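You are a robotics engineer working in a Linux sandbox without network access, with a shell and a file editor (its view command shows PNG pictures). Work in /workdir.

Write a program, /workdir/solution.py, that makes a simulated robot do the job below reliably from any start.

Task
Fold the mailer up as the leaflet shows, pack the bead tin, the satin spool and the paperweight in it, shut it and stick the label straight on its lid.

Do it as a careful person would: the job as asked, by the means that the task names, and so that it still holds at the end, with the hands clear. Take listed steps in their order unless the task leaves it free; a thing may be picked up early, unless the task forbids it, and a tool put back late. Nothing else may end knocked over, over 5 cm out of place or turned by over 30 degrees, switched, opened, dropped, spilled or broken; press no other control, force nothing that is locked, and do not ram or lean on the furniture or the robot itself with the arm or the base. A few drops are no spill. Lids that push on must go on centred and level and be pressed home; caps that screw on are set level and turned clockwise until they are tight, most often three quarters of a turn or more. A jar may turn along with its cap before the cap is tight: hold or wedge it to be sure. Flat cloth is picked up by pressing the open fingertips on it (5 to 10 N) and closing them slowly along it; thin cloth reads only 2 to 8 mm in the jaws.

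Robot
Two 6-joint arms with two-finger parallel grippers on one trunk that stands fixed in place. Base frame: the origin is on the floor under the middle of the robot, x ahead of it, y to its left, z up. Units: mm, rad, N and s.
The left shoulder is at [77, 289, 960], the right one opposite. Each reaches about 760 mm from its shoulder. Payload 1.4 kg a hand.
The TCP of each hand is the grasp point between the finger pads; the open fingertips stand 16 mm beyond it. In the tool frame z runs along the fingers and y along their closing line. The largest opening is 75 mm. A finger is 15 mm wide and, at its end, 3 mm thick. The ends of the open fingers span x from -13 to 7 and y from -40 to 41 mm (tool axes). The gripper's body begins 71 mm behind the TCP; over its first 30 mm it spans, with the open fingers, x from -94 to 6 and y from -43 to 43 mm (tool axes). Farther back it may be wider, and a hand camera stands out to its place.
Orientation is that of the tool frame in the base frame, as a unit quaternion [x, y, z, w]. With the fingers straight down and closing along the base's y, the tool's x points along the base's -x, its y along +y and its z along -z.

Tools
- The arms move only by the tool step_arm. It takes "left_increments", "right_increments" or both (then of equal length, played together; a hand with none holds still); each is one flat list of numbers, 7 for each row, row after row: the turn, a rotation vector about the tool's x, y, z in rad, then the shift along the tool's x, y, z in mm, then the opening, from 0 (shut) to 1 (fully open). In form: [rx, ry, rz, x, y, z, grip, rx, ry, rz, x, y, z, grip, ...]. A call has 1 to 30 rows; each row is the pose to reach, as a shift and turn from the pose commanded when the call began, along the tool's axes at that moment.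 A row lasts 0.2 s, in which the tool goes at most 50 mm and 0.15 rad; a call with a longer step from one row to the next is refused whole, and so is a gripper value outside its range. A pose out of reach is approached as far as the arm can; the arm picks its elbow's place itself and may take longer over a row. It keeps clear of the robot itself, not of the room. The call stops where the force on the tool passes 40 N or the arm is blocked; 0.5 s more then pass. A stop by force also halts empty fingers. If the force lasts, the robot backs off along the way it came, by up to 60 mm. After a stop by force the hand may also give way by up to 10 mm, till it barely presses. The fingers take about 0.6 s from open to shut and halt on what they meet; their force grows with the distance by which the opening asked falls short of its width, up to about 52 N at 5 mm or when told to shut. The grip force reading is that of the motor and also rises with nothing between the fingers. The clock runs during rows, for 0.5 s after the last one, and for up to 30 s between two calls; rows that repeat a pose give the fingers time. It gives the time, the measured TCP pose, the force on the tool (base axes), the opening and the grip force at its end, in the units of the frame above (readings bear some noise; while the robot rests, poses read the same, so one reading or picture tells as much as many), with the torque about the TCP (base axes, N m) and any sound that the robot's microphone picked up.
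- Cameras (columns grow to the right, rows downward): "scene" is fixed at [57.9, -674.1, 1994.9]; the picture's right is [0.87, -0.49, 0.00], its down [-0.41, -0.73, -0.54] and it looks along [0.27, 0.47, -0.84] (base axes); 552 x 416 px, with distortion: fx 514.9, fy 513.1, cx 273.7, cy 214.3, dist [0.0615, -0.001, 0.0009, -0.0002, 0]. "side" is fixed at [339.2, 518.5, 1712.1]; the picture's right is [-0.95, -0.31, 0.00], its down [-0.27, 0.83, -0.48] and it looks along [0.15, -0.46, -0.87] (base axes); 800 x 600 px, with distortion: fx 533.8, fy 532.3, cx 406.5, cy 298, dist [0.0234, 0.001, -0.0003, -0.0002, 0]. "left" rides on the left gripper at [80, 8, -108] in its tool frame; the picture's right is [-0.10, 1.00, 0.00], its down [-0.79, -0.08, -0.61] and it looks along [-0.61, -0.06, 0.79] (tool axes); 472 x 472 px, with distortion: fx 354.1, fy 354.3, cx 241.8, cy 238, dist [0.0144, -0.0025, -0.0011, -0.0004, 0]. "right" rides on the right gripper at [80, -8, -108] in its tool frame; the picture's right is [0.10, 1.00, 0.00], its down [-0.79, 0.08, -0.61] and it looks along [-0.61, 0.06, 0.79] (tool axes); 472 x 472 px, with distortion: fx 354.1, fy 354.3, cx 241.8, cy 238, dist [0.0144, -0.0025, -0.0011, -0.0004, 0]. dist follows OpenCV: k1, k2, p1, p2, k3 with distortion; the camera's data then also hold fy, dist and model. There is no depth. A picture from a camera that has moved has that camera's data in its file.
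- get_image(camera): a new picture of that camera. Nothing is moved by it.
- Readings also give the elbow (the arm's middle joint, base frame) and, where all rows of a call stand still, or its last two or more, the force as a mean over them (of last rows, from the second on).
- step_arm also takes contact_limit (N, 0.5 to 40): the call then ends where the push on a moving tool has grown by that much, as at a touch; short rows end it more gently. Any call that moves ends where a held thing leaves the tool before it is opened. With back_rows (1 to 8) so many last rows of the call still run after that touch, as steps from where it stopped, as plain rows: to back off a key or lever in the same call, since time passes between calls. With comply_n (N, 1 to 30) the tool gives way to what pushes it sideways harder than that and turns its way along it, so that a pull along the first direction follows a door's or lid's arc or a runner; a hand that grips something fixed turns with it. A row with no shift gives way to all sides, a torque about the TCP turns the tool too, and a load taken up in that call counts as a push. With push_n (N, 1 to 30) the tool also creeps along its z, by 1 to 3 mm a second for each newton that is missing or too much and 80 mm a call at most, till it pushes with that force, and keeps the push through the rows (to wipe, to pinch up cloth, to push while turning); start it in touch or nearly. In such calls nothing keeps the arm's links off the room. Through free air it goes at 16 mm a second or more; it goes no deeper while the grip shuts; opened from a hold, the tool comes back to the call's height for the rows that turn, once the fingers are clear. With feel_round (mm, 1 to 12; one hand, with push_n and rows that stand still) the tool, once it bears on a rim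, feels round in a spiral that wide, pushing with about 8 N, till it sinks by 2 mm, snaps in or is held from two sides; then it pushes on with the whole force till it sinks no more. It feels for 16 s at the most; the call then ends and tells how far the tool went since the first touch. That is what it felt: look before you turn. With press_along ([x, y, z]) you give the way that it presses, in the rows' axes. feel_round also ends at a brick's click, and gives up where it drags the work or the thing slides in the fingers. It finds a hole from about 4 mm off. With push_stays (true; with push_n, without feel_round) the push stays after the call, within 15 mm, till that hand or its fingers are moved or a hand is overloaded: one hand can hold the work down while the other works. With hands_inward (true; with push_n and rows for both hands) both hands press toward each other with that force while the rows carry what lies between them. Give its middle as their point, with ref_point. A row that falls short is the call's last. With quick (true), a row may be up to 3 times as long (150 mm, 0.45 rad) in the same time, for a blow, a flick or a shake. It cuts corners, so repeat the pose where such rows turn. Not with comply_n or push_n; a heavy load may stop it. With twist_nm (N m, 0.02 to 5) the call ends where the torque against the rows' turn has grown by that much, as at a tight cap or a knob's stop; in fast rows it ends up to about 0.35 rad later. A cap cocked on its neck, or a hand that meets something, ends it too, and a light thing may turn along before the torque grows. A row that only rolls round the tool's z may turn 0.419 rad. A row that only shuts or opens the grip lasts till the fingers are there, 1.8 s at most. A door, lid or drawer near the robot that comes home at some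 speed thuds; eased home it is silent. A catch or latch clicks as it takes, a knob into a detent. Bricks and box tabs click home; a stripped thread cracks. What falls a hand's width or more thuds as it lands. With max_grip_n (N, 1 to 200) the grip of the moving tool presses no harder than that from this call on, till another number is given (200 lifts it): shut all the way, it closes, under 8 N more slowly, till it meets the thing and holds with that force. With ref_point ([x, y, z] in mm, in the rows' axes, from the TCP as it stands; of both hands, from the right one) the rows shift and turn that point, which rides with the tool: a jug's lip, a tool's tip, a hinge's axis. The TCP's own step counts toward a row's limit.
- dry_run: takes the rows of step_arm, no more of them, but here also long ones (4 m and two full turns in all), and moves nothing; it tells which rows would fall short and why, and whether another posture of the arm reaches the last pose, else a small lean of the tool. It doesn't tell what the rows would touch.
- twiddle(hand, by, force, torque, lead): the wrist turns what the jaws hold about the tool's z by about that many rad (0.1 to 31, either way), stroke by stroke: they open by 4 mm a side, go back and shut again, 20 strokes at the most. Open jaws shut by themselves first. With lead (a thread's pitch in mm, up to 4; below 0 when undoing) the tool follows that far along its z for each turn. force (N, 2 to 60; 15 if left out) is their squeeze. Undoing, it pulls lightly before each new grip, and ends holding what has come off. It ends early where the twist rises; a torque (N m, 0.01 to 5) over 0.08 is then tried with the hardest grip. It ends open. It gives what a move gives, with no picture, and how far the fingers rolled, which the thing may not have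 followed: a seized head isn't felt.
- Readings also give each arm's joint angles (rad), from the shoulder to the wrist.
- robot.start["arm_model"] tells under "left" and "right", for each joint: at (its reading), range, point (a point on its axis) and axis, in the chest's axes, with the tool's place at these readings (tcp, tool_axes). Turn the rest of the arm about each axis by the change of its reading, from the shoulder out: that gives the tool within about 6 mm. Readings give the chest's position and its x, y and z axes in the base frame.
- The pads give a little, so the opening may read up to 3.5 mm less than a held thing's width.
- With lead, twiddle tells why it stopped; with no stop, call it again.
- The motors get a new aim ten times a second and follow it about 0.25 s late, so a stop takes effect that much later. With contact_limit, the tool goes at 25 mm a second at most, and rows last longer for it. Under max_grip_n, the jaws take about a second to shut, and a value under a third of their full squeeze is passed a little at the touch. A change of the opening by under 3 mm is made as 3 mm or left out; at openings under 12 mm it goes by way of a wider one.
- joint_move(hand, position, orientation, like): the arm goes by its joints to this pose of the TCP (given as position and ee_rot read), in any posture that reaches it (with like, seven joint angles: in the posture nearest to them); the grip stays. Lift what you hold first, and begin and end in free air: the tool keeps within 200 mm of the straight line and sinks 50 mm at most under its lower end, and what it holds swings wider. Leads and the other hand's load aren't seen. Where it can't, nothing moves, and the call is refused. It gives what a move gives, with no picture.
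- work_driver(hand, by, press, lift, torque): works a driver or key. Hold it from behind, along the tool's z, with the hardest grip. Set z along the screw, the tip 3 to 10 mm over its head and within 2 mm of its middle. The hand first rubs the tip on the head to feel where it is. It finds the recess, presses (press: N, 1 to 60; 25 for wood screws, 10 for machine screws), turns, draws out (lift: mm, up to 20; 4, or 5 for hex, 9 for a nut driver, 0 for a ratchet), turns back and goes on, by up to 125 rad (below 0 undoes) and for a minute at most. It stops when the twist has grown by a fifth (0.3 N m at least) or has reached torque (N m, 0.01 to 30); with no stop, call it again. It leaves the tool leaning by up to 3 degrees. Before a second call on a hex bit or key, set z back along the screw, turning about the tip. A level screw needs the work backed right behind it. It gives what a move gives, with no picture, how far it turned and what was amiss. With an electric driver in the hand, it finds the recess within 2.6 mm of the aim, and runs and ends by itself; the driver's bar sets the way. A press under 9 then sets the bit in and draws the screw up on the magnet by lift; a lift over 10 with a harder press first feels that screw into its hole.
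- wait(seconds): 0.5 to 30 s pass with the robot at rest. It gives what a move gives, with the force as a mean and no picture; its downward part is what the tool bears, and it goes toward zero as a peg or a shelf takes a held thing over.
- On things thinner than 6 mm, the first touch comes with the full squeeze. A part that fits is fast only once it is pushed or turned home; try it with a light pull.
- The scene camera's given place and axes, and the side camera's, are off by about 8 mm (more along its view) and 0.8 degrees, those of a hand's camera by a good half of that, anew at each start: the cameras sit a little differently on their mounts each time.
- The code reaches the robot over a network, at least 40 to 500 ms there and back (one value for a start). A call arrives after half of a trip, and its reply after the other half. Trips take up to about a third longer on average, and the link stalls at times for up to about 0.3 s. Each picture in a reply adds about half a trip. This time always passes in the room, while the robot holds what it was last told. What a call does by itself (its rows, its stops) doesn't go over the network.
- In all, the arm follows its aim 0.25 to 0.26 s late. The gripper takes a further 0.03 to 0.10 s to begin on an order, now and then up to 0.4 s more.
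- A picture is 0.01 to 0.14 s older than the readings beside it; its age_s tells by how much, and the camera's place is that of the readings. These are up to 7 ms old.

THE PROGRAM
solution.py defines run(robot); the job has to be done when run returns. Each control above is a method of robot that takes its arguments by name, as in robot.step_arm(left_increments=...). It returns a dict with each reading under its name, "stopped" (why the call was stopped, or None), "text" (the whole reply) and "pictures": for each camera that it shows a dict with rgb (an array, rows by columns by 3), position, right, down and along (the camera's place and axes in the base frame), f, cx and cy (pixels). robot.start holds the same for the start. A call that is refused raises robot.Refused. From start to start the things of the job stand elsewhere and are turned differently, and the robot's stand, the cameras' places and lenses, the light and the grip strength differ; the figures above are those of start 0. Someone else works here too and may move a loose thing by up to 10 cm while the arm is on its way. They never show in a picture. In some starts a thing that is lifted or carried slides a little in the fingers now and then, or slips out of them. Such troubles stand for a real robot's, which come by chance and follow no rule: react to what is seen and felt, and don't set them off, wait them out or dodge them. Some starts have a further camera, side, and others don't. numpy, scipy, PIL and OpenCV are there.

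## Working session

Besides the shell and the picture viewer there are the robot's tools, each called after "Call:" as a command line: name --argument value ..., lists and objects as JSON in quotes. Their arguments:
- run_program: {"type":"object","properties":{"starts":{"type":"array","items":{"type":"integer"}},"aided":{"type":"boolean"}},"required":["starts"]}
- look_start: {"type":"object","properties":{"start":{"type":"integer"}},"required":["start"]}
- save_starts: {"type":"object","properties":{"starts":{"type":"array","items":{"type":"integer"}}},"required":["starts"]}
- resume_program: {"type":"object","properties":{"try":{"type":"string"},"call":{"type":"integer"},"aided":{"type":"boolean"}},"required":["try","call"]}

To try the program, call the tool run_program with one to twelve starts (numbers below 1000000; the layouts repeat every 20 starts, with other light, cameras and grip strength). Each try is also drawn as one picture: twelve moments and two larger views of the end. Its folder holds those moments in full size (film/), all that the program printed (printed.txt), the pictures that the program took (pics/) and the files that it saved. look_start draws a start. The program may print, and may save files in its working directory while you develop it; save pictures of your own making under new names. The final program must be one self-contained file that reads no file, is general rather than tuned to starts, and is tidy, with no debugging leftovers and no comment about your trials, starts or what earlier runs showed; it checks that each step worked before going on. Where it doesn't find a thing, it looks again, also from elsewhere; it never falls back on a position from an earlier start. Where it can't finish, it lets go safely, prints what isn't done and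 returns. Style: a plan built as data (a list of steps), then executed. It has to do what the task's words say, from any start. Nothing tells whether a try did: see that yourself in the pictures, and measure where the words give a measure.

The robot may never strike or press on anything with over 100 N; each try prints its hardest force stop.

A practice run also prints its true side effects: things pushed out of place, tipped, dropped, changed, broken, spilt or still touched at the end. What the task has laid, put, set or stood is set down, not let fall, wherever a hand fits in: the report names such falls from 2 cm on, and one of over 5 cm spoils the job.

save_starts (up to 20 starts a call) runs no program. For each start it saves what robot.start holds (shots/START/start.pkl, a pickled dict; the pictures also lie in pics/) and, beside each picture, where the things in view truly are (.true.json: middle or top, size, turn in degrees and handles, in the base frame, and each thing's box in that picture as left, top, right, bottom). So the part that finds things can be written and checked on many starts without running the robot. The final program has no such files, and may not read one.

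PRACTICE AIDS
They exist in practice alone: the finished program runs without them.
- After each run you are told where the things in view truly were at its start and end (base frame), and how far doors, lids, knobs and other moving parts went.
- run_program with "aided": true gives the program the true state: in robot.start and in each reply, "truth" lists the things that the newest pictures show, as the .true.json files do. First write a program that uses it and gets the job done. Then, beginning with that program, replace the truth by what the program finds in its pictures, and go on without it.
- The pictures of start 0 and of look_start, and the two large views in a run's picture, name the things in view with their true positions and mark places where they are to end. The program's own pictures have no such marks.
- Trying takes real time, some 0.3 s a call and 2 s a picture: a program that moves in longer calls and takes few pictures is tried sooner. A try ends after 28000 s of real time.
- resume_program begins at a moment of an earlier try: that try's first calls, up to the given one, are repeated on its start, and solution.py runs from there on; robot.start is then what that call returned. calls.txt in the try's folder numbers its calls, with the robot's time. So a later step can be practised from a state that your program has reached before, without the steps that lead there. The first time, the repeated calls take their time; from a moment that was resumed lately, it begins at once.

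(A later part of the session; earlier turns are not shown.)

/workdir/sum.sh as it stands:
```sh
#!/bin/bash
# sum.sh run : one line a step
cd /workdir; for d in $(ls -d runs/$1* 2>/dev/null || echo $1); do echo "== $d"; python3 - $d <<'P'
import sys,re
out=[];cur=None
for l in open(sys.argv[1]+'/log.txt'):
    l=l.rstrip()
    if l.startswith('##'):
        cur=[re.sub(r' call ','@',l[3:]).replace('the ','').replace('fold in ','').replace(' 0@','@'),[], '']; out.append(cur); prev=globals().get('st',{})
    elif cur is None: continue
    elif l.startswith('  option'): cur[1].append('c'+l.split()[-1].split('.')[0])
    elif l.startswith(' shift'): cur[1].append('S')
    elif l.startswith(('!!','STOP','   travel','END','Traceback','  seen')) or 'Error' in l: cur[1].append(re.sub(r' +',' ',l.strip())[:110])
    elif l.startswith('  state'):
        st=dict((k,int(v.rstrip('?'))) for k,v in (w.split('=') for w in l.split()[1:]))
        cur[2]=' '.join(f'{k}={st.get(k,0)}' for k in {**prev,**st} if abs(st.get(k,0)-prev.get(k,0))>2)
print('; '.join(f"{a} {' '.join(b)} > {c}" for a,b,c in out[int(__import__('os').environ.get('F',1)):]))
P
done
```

Call:
run_program --starts '[0,2,9,15]' --aided true

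```text
start 0: the program ran to its end; ended at 1535 s after 691 calls; force stops 1, the hardest at 40 N; side effects: none; picture: runs/084_start0/film.png
truly, at the start (base frame, mm): mailer middle [403.0, 73.0, 741.0], turned -71.0 degrees; bead tin middle [478.0, -280.0, 758.0], turned -98.0 degrees; mailer inside top [407.0, 75.0, 743.0], turned -71.0 degrees; satin spool middle [392.0, -260.0, 758.0], turned -98.0 degrees; paperweight middle [565.0, -287.0, 758.0], turned -92.0 degrees; label middle [434.0, 377.0, 815.0], turned -93.0 degrees; mailer left front ear middle [289.0, 150.0, 741.0], turned to -0.0 degrees (shut 90.0, open 0.0); mailer front wall middle [322.0, 46.0, 741.0], turned to 0.0 degrees (shut 90.0, open 0.0); mailer left outer wall middle [365.0, 187.0, 741.0], turned to -0.0 degrees (shut 90.0, open 0.0); mailer left wall top middle [354.0, 220.0, 741.0], turned to 0.0 degrees (shut 90.0, open 0.0); mailer left inner wall middle [343.0, 253.0, 741.0], turned to 0.0 degrees (shut 90.0, open 0.0); mailer left back ear middle [448.0, 203.0, 741.0], turned to 0.0 degrees (shut 90.0, open 0.0); mailer back wall middle [484.0, 101.0, 741.0], turned to -0.0 degrees (shut 90.0, open 0.0); mailer right front ear middle [358.0, -56.0, 741.0], turned to -0.0 degrees (shut 90.0, open 0.0); mailer right outer wall middle [441.0, -40.0, 741.0], turned to -0.0 degrees (shut 90.0, open 0.0); mailer right wall top middle [452.0, -73.0, 741.0], turned to 0.0 degrees (shut 90.0, open 0.0)
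truly, at the end (base frame, mm): mailer middle [359.0, -53.0, 741.0], turned -99.0 degrees; bead tin middle [478.0, -280.0, 758.0], turned -98.0 degrees; mailer inside top [363.0, -53.0, 743.0], turned -99.0 degrees; satin spool middle [392.0, -260.0, 758.0], turned -98.0 degrees; paperweight middle [565.0, -287.0, 758.0], turned -92.0 degrees; label middle [434.0, 377.0, 815.0], turned -93.0 degrees; mailer right lid wing middle [405.0, -162.0, 857.0], turned to -0.7 degrees (shut 90.0, open 0.0); mailer tuck flap middle [427.0, -64.0, 937.0], turned to 0.7 degrees (shut 90.0, open 0.0); mailer right wall top middle [338.0, -178.0, 794.0], turned to 54.4 degrees (shut 90.0, open 0.0); mailer right inner wall middle [343.0, -148.0, 803.0], turned to 62.7 degrees (shut 90.0, open 0.0); mailer right front ear middle [312.0, -132.0, 774.0], turned to 87.3 degrees (shut 90.0, open 0.0); mailer right outer wall middle [341.0, -160.0, 766.0], turned to 50.5 degrees (shut 90.0, open 0.0); mailer left lid wing middle [438.0, 36.0, 857.0], turned to -0.0 degrees (shut 90.0, open 0.0); mailer left inner wall middle [382.0, 87.0, 795.0], turned to 2.8 degrees (shut 90.0, open 0.0); mailer lid middle [421.0, -63.0, 857.0], turned to 1.0 degrees (shut 90.0, open 0.0); mailer right back ear middle [377.0, -143.0, 774.0], turned to 86.5 degrees (shut 90.0, open 0.0)
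truly, parts that move: mailer left front ear turns from 90 (shut) to 0 (open) degrees: -0 at the start, -28 to 153 on the way, 78 at the end; mailer front wall turns from 90 (shut) to 0 (open) degrees: 0 at the start, -0.6 to 148.4 on the way, 83.5 at the end; mailer left outer wall turns from 90 (shut) to 0 (open) degrees: -0 at the start, -0.1 to 38.8 on the way, 14.7 at the end; mailer left wall top turns from 90 (shut) to 0 (open) degrees: 0 at the start, -0.5 to 148 on the way, 84.2 at the end; mailer left inner wall turns from 90 (shut) to 0 (open) degrees: 0 at the start, -0.1 to 15 on the way, 2.8 at the end; mailer left back ear turns from 90 (shut) to 0 (open) degrees: 0 at the start, -17.9 to 0 on the way, -14.5 at the end; mailer back wall turns from 90 (shut) to 0 (open) degrees: -0 at the start, -0 to 148 on the way, 84.8 at the end; mailer right front ear turns from 90 (shut) to 0 (open) degrees: -0 at the start, -27.8 to 152.2 on the way, 87.3 at the end
start the back wall: the arm stopped short: stopped in row 13 (left hand): the force on the tool passed its limit at 40 N (the readings are from after the stop); the commanded pose is now the measured one
crease the left side: the arm stopped short: out of reach
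drawing back: the arm stopped short: out of reach
drawing back: the arm stopped short: out of reach
roll the left side: the card does not give way
roll the left side: the hands have no room for it
roll the left side: the hands have no room for it
roll the left side: the hands have no room for it
STOP could not roll the left side

start 2: the program ran to its end; ended at 1930 s after 894 calls; force stops 0; side effects: order board was pushed out of place; picture: runs/084_start2/film.png
truly, at the start (base frame, mm): mailer middle [299.0, 158.0, 741.0], turned -79.0 degrees; bead tin middle [390.0, -183.0, 758.0], turned 67.0 degrees; mailer inside top [303.0, 159.0, 743.0], turned -79.0 degrees; satin spool middle [468.0, -225.0, 758.0], turned 67.0 degrees; paperweight middle [307.0, -154.0, 758.0], turned 73.0 degrees; label middle [341.0, 496.0, 815.0], turned -86.0 degrees; mailer back wall middle [383.0, 174.0, 741.0], turned to -0.0 degrees (shut 90.0, open 0.0); mailer left back ear middle [361.0, 280.0, 741.0], turned to 0.0 degrees (shut 90.0, open 0.0); mailer left outer wall middle [277.0, 276.0, 741.0], turned to -0.0 degrees (shut 90.0, open 0.0); mailer lid middle [465.0, 189.0, 741.0], turned to -0.0 degrees (shut 90.0, open 0.0); mailer left wall top middle [270.0, 310.0, 741.0], turned to 0.0 degrees (shut 90.0, open 0.0); mailer left lid wing middle [447.0, 288.0, 741.0], turned to 0.0 degrees (shut 90.0, open 0.0); mailer front wall middle [215.0, 142.0, 741.0], turned to 0.0 degrees (shut 90.0, open 0.0); mailer right back ear middle [401.0, 67.0, 741.0], turned to 0.0 degrees (shut 90.0, open 0.0); mailer left front ear middle [196.0, 249.0, 741.0], turned to -0.0 degrees (shut 90.0, open 0.0); mailer left inner wall middle [264.0,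 344.0, 741.0], turned to 0.0 degrees (shut 90.0, open 0.0)
truly, at the end (base frame, mm): mailer middle [344.0, 142.0, 742.0], turned -124.0 degrees; bead tin middle [396.0, -244.0, 758.0], turned 80.0 degrees; mailer inside top [348.0, 140.0, 743.0], turned -124.0 degrees; satin spool middle [481.0, -266.0, 758.0], turned 81.0 degrees; paperweight middle [309.0, -233.0, 758.0], turned 86.0 degrees; label middle [341.0, 496.0, 815.0], turned -86.0 degrees; mailer right lid wing middle [376.0, -1.0, 845.0], turned to 0.2 degrees (shut 90.0, open 0.0); mailer tuck flap middle [462.0, 62.0, 917.0], turned to 0.0 degrees (shut 90.0, open 0.0); mailer left wall top middle [392.0, 213.0, 807.0], turned to 69.8 degrees (shut 90.0, open 0.0); mailer left front ear middle [365.0, 231.0, 774.0], turned to 89.5 degrees (shut 90.0, open 0.0); mailer front wall middle [298.0, 173.0, 773.0], turned to 86.1 degrees (shut 90.0, open 0.0); mailer lid middle [432.0, 82.0, 845.0], turned to 0.4 degrees (shut 90.0, open 0.0); mailer left inner wall middle [389.0, 208.0, 777.0], turned to 106.3 degrees (shut 90.0, open 0.0); mailer left outer wall middle [394.0, 215.0, 774.0], turned to 89.6 degrees (shut 90.0, open 0.0); mailer right back ear middle [334.0, 44.0, 779.0], turned to 86.6 degrees (shut 90.0, open 0.0); label feeder middle [379.0, 498.0, 777.0], turned -86.0 degrees
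truly, parts that move: mailer back wall turns from 90 (shut) to 0 (open) degrees: -0 at the start, -0 to 148.8 on the way, 63 at the end; mailer left back ear turns from 90 (shut) to 0 (open) degrees: 0 at the start, -21.7 to 0 on the way, -13.5 at the end; mailer left outer wall turns from 90 (shut) to 0 (open) degrees: -0 at the start, -0.1 to 90.5 on the way, 89.6 at the end; mailer lid turns from 90 (shut) to 0 (open) degrees: -0 at the start, -4.3 to 11.8 on the way, 0.4 at the end; mailer left wall top turns from 90 (shut) to 0 (open) degrees: 0 at the start, -0.5 to 99.9 on the way, 69.8 at the end; mailer left lid wing turns from 90 (shut) to 0 (open) degrees: 0 at the start, 0 to 12.7 on the way, 1.3 at the end; mailer front wall turns from 90 (shut) to 0 (open) degrees: 0 at the start, 0 to 148.5 on the way, 86.1 at the end; mailer right back ear turns from 90 (shut) to 0 (open) degrees: 0 at the start, -30.4 to 150.2 on the way, 86.6 at the end
fold in the left back ear: the left hand cannot reach [546. 237. 750.]
drawing back: the left hand cannot reach [543. 259. 779.]
lock the right tabs: the arm stopped short: out of reach
drawing back: the arm stopped short: out of reach
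drawing back: the arm stopped short: out of reach
crease the left side: the arm stopped short: out of reach
drawing back: the arm stopped short: out of reach
drawing back: the arm stopped short: out of reach
drawing back: the arm stopped short: out of reach
crease the left side: the arm stopped short: out of reach
drawing back: the arm stopped short: out of reach
drawing back: the arm stopped short: out of reach
drawing back: the arm stopped short: out of reach
pack the paperweight: the paperweight is not to be seen where it should be
pack the paperweight: the paperweight is not to be seen where it should be
pack the paperweight: the paperweight is not to be seen where it should be
pack the paperweight: the paperweight is not to be seen where it should be
pack the paperweight: the paperweight is not to be seen where it should be
STOP could not pack the paperweight

start 9: the program ran to its end; ended at 1131 s after 537 calls; force stops 0; side effects: none; picture: runs/084_start9/film.png
truly, at the start (base frame, mm): mailer middle [413.0, 211.0, 741.0], turned -97.0 degrees; bead tin middle [463.0, -108.0, 758.0], turned -90.0 degrees; mailer inside top [417.0, 210.0, 743.0], turned -97.0 degrees; satin spool middle [375.0, -98.0, 758.0], turned -90.0 degrees; paperweight middle [551.0, -104.0, 758.0], turned -84.0 degrees; label middle [430.0, 530.0, 815.0], turned -120.0 degrees; mailer front wall middle [328.0, 222.0, 741.0], turned to 0.0 degrees (shut 90.0, open 0.0); mailer left front ear middle [343.0, 329.0, 741.0], turned to -0.0 degrees (shut 90.0, open 0.0); mailer left outer wall middle [428.0, 330.0, 741.0], turned to -0.0 degrees (shut 90.0, open 0.0); mailer right front ear middle [315.0, 114.0, 741.0], turned to -0.0 degrees (shut 90.0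, open 0.0); mailer left wall top middle [433.0, 364.0, 741.0], turned to 0.0 degrees (shut 90.0, open 0.0); mailer left inner wall middle [437.0, 398.0, 741.0], turned to 0.0 degrees (shut 90.0, open 0.0); mailer right outer wall middle [397.0, 92.0, 741.0], turned to -0.0 degrees (shut 90.0, open 0.0); mailer back wall middle [498.0, 200.0, 741.0], turned to -0.0 degrees (shut 90.0, open 0.0); mailer left back ear middle [510.0, 308.0, 741.0], turned to 0.0 degrees (shut 90.0, open 0.0); mailer right wall top middle [393.0, 57.0, 741.0], turned to 0.0 degrees (shut 90.0, open 0.0)
truly, at the end (base frame, mm): mailer middle [409.0, 134.0, 743.0], turned -123.0 degrees; bead tin middle [463.0, -108.0, 758.0], turned -90.0 degrees; mailer inside top [412.0, 132.0, 744.0], turned -123.0 degrees; satin spool middle [380.0, -109.0, 758.0], turned -98.0 degrees; paperweight middle [551.0, -104.0, 758.0], turned -84.0 degrees; label middle [430.0, 530.0, 815.0], turned -120.0 degrees; mailer right lid wing middle [413.0, 14.0, 859.0], turned to 9.6 degrees (shut 90.0, open 0.0); mailer front wall middle [355.0, 170.0, 772.0], turned to 70.2 degrees (shut 90.0, open 0.0); mailer left front ear middle [414.0, 261.0, 769.0], turned to -4.0 degrees (shut 90.0, open 0.0); mailer tuck flap middle [484.0, 88.0, 936.0], turned to 0.5 degrees (shut 90.0, open 0.0); mailer right inner wall middle [305.0, -24.0, 752.0], turned to 1.2 degrees (shut 90.0, open 0.0); mailer right front ear middle [293.0, 81.0, 772.0], turned to -7.8 degrees (shut 90.0, open 0.0); mailer right wall top middle [324.0, 5.0, 748.0], turned to 1.2 degrees (shut 90.0, open 0.0); mailer right back ear middle [392.0, 18.0, 776.0], turned to 22.4 degrees (shut 90.0, open 0.0); mailer lid middle [472.0, 95.0,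 857.0], turned to -0.3 degrees (shut 90.0, open 0.0); mailer left lid wing middle [527.0, 178.0, 855.0], turned to -0.9 degrees (shut 90.0, open 0.0)
truly, parts that move: mailer front wall turns from 90 (shut) to 0 (open) degrees: 0 at the start, 0 to 147 on the way, 70.2 at the end; mailer left front ear turns from 90 (shut) to 0 (open) degrees: -0 at the start, -26.8 to 66.9 on the way, -4 at the end; mailer left outer wall turns from 90 (shut) to 0 (open) degrees: -0 at the start, -8.1 to 2 on the way, 0.9 at the end; mailer right front ear turns from 90 (shut) to 0 (open) degrees: -0 at the start, -24.4 to -0 on the way, -7.8 at the end; mailer left wall top turns from 90 (shut) to 0 (open) degrees: 0 at the start, -0.6 to 3.1 on the way, 0.1 at the end; mailer left inner wall turns from 90 (shut) to 0 (open) degrees: 0 at the start, 0 to 3 on the way, 0.1 at the end; mailer right outer wall turns from 90 (shut) to 0 (open) degrees: -0 at the start, -1.9 to 3.5 on the way, 2.4 at the end; mailer back wall turns from 90 (shut) to 0 (open) degrees: -0 at the start, -0 to 150.8 on the way, 80.2 at the end
fold in the left back ear: the hands have no room for it
fold in the left back ear: the hands have no room for it
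fold in the left back ear: the hands have no room for it
fold in the left back ear: the hands have no room for it
fold in the left back ear: the hands have no room for it
STOP could not fold in the left back ear

start 15: the program ran to its end; ended at 1005 s after 357 calls; force stops 0; side effects: none; picture: runs/084_start15/film.png
truly, at the start (base frame, mm): mailer middle [443.0, -50.0, 741.0], turned -108.0 degrees; bead tin middle [427.0, -348.0, 758.0], turned -90.0 degrees; mailer inside top [446.0, -51.0, 743.0], turned -108.0 degrees; satin spool middle [339.0, -340.0, 758.0], turned -90.0 degrees; paperweight middle [515.0, -343.0, 758.0], turned -84.0 degrees; label middle [435.0, 321.0, 815.0], turned -85.0 degrees; mailer front wall middle [362.0, -23.0, 741.0], turned to 0.0 degrees (shut 90.0, open 0.0); mailer left front ear middle [397.0, 80.0, 741.0], turned to -0.0 degrees (shut 90.0, open 0.0); mailer right front ear middle [329.0, -127.0, 741.0], turned to -0.0 degrees (shut 90.0, open 0.0); mailer left outer wall middle [480.0, 64.0, 741.0], turned to -0.0 degrees (shut 90.0, open 0.0); mailer left wall top middle [491.0, 97.0, 741.0], turned to 0.0 degrees (shut 90.0, open 0.0); mailer right outer wall middle [405.0, -164.0, 741.0], turned to -0.0 degrees (shut 90.0, open 0.0); mailer left inner wall middle [502.0, 130.0, 741.0], turned to 0.0 degrees (shut 90.0, open 0.0); mailer right wall top middle [394.0, -197.0, 741.0], turned to 0.0 degrees (shut 90.0, open 0.0); order picking board middle [427.0, -343.0, 744.0], turned -90.0 degrees; mailer back wall middle [524.0, -76.0, 741.0], turned to -0.0 degrees (shut 90.0, open 0.0)
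truly, at the end (base frame, mm): mailer middle [362.0, 5.0, 750.0], turned -115.0 degrees; bead tin middle [427.0, -348.0, 758.0], turned -90.0 degrees; mailer inside top [366.0, 4.0, 751.0], turned -115.0 degrees; satin spool middle [339.0, -340.0, 758.0], turned -90.0 degrees; paperweight middle [515.0, -343.0, 758.0], turned -84.0 degrees; label middle [435.0, 321.0, 815.0], turned -85.0 degrees; mailer left front ear middle [354.0, 129.0, 789.0], turned to -9.6 degrees (shut 90.0, open 0.0); mailer right front ear middle [260.0, -66.0, 789.0], turned to -15.5 degrees (shut 90.0, open 0.0); mailer right inner wall middle [282.0, -166.0, 751.0], turned to -0.1 degrees (shut 90.0, open 0.0); mailer right wall top middle [296.0, -135.0, 751.0], turned to 0.1 degrees (shut 90.0, open 0.0); mailer front wall middle [312.0, 29.0, 790.0], turned to 75.9 degrees (shut 90.0, open 0.0); mailer right outer wall middle [311.0, -103.0, 751.0], turned to 0.2 degrees (shut 90.0, open 0.0); mailer right back ear middle [394.0, -122.0, 759.0], turned to 45.4 degrees (shut 90.0, open 0.0); mailer left wall top middle [428.0, 146.0, 751.0], turned to 0.1 degrees (shut 90.0, open 0.0); mailer left outer wall middle [413.0, 114.0, 751.0], turned to 0.1 degrees (shut 90.0, open 0.0); mailer left inner wall middle [443.0, 177.0, 751.0], turned to -0.1 degrees (shut 90.0, open 0.0)
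truly, parts that move: mailer front wall turns from 90 (shut) to 0 (open) degrees: 0 at the start, 0 to 149.6 on the way, 75.9 at the end; mailer left front ear turns from 90 (shut) to 0 (open) degrees: -0 at the start, -39.8 to 57.4 on the way, -9.6 at the end; mailer right front ear turns from 90 (shut) to 0 (open) degrees: -0 at the start, -39.3 to -0 on the way, -15.5 at the end; mailer left outer wall turns from 90 (shut) to 0 (open) degrees: -0 at the start, -0 to 1.5 on the way, 0.1 at the end; mailer left wall top turns from 90 (shut) to 0 (open) degrees: 0 at the start, 0 to 0.2 on the way, 0.1 at the end; mailer right outer wall turns from 90 (shut) to 0 (open) degrees: -0 at the start, -0.2 to 0.6 on the way, 0.2 at the end; mailer left inner wall turns from 90 (shut) to 0 (open) degrees: 0 at the start, -0.1 to 0 on the way, -0.1 at the end; mailer right wall top turns from 90 (shut) to 0 (open) degrees: 0 at the start, 0 to 0.3 on the way, 0.1 at the end
STOP could not lift the back wall
```

```bash
cd /workdir; head -5 /tmp/top.txt; ./sum.sh 084 | sed 's/!! [a-z ]* the arm stopped short: out of reach/OOR/g; s/!! [a-z ]* the hands have no room for it/NOROOM/g' | cut -c1-2600; grep -h "  look" runs/084_start0/log.txt | awk 'NR%8==0' | cut -c1-70
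```

```text
%CPU:COMMAND 9.9:python3.13 0.0:process_a+ 0.0:kthreadd 0.0:pool_work+ 0.0:kworker/R+ 
%CPU:COMMAND 98.2:python3.13 78.5:python3.13 9.8:python3.13 4.9:python3.13 4.9:kdamond.0 
%CPU:COMMAND 99.1:python3.13 0.0:process_a+ 0.0:kthreadd 0.0:pool_work+ 0.0:kworker/R+ 
%CPU:COMMAND 9.9:python3.13 5.0:python3.13 0.0:process_a+ 0.0:kthreadd 0.0:pool_work+ 
%CPU:COMMAND 5.0:kdamond.0 5.0:python3.13 5.0:python3.13 0.0:process_a+ 0.0:kthreadd 
== runs/084_start0
start back wall@83 c6 S !! start the back wall the arm stopped short: stopped in row 13 (left hand): the force on the tool passed its  > Rbe=3; start back wall 1@121 c6 > Rbe=21 bw=33; start front wall@150 c5 > fw=52; raise front wall@179 c2 > fw=79 lid=-4 Lfe=-3 Rfe=-10; raise front wall 1@199 c0 > fw=89 Rfe=-13; lift back wall@219 c3 > bw=59 lid=0 Lfe=0 Rbe=16; raise back wall@239 c47 c2 S > fw=86 bw=88 Rbe=-6; right back ear@277 c7 S > bw=81 Rbe=87; left back ear@313 c19 > bw=70 Lbe=82; right front ear@336 c4 travel left 3 right front ear 57 > fw=82 Rfe=88; left front ear@359 c3 > Lfe=89; crease right side@381 c1 > lid=3 Rwt=19 Riw=10; square front wall@399 c0 > fw=87; square back wall@415 c11 > bw=88 lid=0; roll right side@436 c10 > Rbe=90 Rwt=70 Riw=109 Row=90; lock right tabs@474 c0 > ; crease left side@485 c12 S OOR travel left 3 other arm 8 > ; crease left side 1@502 c13 > Lwt=23 Liw=4; roll left side@521 c6 !! roll the left side the card does not give way > Lwt=64 Rfe=86 Row=52 Rwt=54 Riw=63 Low=17; square front wall 1@546 c8 > ; roll left side 1@562 c17 c17 c17 c12 S > Lfe=78 Lwt=84 Liw=0; square back wall 1@610 c19 S travel right 3 tuck 58 > bw=88 Rbe=85; roll left side 2@642 cinf cinf cinf cinf S NOROOM > ; roll left side 3@662 cinf cinf cinf cinf NOROOM > ; roll left side 4@669 cinf cinf cinf cinf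 S NOROOM STOP could not roll the left side > fw=82 bw=85
== runs/084_start15
start back wall@82 c6 S > bw=22 Rbe=46; start front wall@129 c6 > bw=3 fw=50; raise front wall@157 c2 > fw=85 bw=0 Lfe=-13 Rfe=-20; lift back wall@178 c46 c46 c63 c161 > fw=90 Lfe=-6 bw=3; lift back wall 1@199 c51 c51 c62 c160 S S S > bw=0; lift back wall 2@255 c51 c63 c160 c51 S > fw=72 Lfe=-9 Rfe=-15; lift back wall 3@289 c51 c63 c160 c52 S > ; lift back wall 4@321 c63 c160 c51 c51 S STOP could not lift the back wall > fw=76
== runs/084_start2
start back wall@85 c29 c14 c10 S > bw=33 Rbe=16; start front wall@128 c6 S > bw=30 fw=50; raise front wall@177 c2 > fw=83 Lfe=-3 Rfe=-13; raise front wall 1@198 c0 > fw=89; lift back wall@216 c7 > bw=64; raise back wall@236 c9 > fw=72 bw=88; right back ear@263 c6 S S S > bw=78 Rfe=-10 Rbe=87; left back ear@323 c4 S S S !! fold in the left back ear the left hand cannot reach [546. 237. 750.] > ; left back ear 1@375 c4 S S S > Lfe=0 Lbe=82; right front ear@437 c4 S S S > fw=78 Rfe=91; left front ear@497 c4 S > fw=82 Lfe=88; crease right side@532 c7 > Riw=39; square front wall@550 c0 > fw=86; square back wall@565 c37 > bw=89; roll right side@587 c0 > Riw=86 Row=91 Rwt=86; lock right tabs@624 c1 OOR > fw=89; lock right tabs 1@640 c1 > Rfe=73; crease left side@651 c13 S OOR > ; crease left side 1@668 c11 S OOR > ; crease left side 2@685 c11 S > Row=0 Rwt=0 Riw=0 Lwt=23 Liw=7; square back wall 1@716 c41 S > bw=89; roll left side@748 cinf cinf cinf c29 S > bw=64 Lbe=-16 Lwt=70 Liw=107 Low=90; lock left tabs@799 c0 S > lid=-4; pack paperweight@822 c116 c6 S !! pack the paperweight the paperweight is not to be seen where it should be > lid=0; pack paperweight 1@845 c116 c5 !! pack the paperweight the paperweight is not to be seen where it should be > ; pack paperweight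 2@858 c5 !! pack the paperweight the paperweight is not to be seen where it should be > ; pack paperweight 3@870 c5 !! pack the paperweight the paperweight is not to be seen where it should be > ; pack paperweight 4@881 c116 c116 c5 !! pack the paperweight the paperweight is not to be seen where it should be STOP could not pack the paperweight > 
== runs/084_start9
start back wall@82 c14 c14 c7 S > bw=33 Lbe=22; start front wall@125 c16 c27 c19 cinf S travel left 3 trunk 28 > bw=30 fw=52; raise front wall@176 c5 > fw=85 Lfe=-4 Rfe=-11; lift back wall@201 c2 > bw=61 Lbe=17; raise back wall@220 c1 > fw=70 bw=90 Lbe=-15; right back ear@245 c9 S S S > bw=87 Rfe=-8 Rbe=82 Rlidwg=10; left back ear@312 c13 S S S NOROOM > bw=81 Rbe=22 Row=4; left back ear 1@356 c986 c16 S S S NOROOM > Row=0; left back ear 2@402 c17 S S S NOROOM > Row=5; left back ear 3@446 c17 S S S NOROOM > Row=0; left back ear 4@491 c30 c985 c987 c28 S S S NOROOM STOP could not fold in the left back ear > Row=6
  look 8 call 239 box [381.3  36.5] -23 cpu 37 41:31
  look 16 call 399 box [380.9  70.5] -1 cpu 71 46:34
  look 24 call 562 box [388.4 -17.6] 0 cpu 95 51:36
  look 32 call 682 box [365.8 -51.2] -10 cpu 115 54:49
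```

```bash
cd /workdir && wc -l src/*.py dev/*.py && cat build.sh sum.sh lg.sh && ls runs | tail -20
```

```text
   106 src/10_geom.py
    82 src/15_cam.py
   264 src/20_arm.py
    99 src/30_blank.py
   137 src/32_model.py
    86 src/34_find.py
    21 src/40_job.py
   161 src/45_look.py
   167 src/50_moves.py
    94 src/55_shift.py
   374 src/60_fold.py
    51 src/70_pack.py
    54 src/75_lid.py
    65 src/78_label.py
   107 src/80_plan.py
    12 src/90_run.py
    25 dev/cam.py
     3 dev/e1.py
     3 dev/e2.py
    11 dev/e3.py
     3 dev/e4.py
    10 dev/e5.py
     9 dev/e6.py
    27 dev/e7.py
     8 dev/ed.py
    51 dev/feas.py
   219 dev/help.py
     9 dev/kfit.py
    31 dev/kin.py
    51 dev/lib0.py
    64 dev/mock.py
    12 dev/mont.py
    27 dev/off.py
    17 dev/prim.py
    41 dev/shape.py
    29 dev/survey.py
  2530 total
#!/bin/bash
# build.sh exp.py [run checkpoint] : library + dev helpers + experiment
cd /workdir; cat src/[0-8]*.py dev/help.py "$1" > solution.py
if [ -n "$2" ]; then python3 - "$2" "$3" >> solution.py <<'P'
import sys,pickle,base64,zlib,glob
f=glob.glob(f'runs/{sys.argv[1]}*/ck_{sys.argv[2]}.pkl');assert len(f)==1,f
b=open(f[0],'rb').read();print('\nRESUME =',repr(base64.b64encode(zlib.compress(b))))
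print('resume',f[0].split('/')[1],'call',pickle.loads(b)['n'],file=sys.stderr)
P
fi
python3 -m py_compile solution.py
#!/bin/bash
# sum.sh run : one line a step
cd /workdir; for d in $(ls -d runs/$1* 2>/dev/null || echo $1); do echo "== $d"; python3 - $d <<'P'
import sys,re
out=[];cur=None
for l in open(sys.argv[1]+'/log.txt'):
    l=l.rstrip()
    if l.startswith('##'):
        cur=[re.sub(r' call ','@',l[3:]).replace('the ','').replace('fold in ','').replace(' 0@','@'),[], '']; out.append(cur); prev=globals().get('st',{})
    elif cur is None: continue
    elif l.startswith('  option'): cur[1].append('c'+l.split()[-1].split('.')[0])
    elif l.startswith(' shift'): cur[1].append('S')
    elif l.startswith(('!!','STOP','   travel','END','Traceback','  seen')) or 'Error' in l: cur[1].append(re.sub(r' +',' ',l.strip())[:110])
    elif l.startswith('  state'):
        st=dict((k,int(v.rstrip('?'))) for k,v in (w.split('=') for w in l.split()[1:]))
        cur[2]=' '.join(f'{k}={st.get(k,0)}' for k in {**prev,**st} if abs(st.get(k,0)-prev.get(k,0))>2)
print('; '.join(f"{a} {' '.join(b)} > {c}" for a,b,c in out[int(__import__('os').environ.get('F',1)):]))
P
done
#!/bin/bash
# lg.sh rundir pattern [lines] : the log of one step
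cd /workdir; d=$(ls -d runs/$1* | head -1); awk -v p="$2" '/^##/{on=($0~p)} on' $d/log.txt | sed -E "s/np.float64//g; s/([0-9]\.[0-9])[0-9]{4,}/\1/g; s/,74[0-9] (-?[0-9]+) t0/ \1/; s/ op0.0//; s/\[ +/[/g; s/  +/ /g" | grep -vE "${X:-^ (look|lag|slide)}" | cut -c1-${W:-190} | head -${3:-40}
081_start17
081_start3
081_start7
081_start9
082_start0
082_start1
082_start15
082_start17
082_start2
082_start9
083_start0
083_start1
083_start15
083_start17
083_start2
083_start9
084_start0
084_start15
084_start2
084_start9
```

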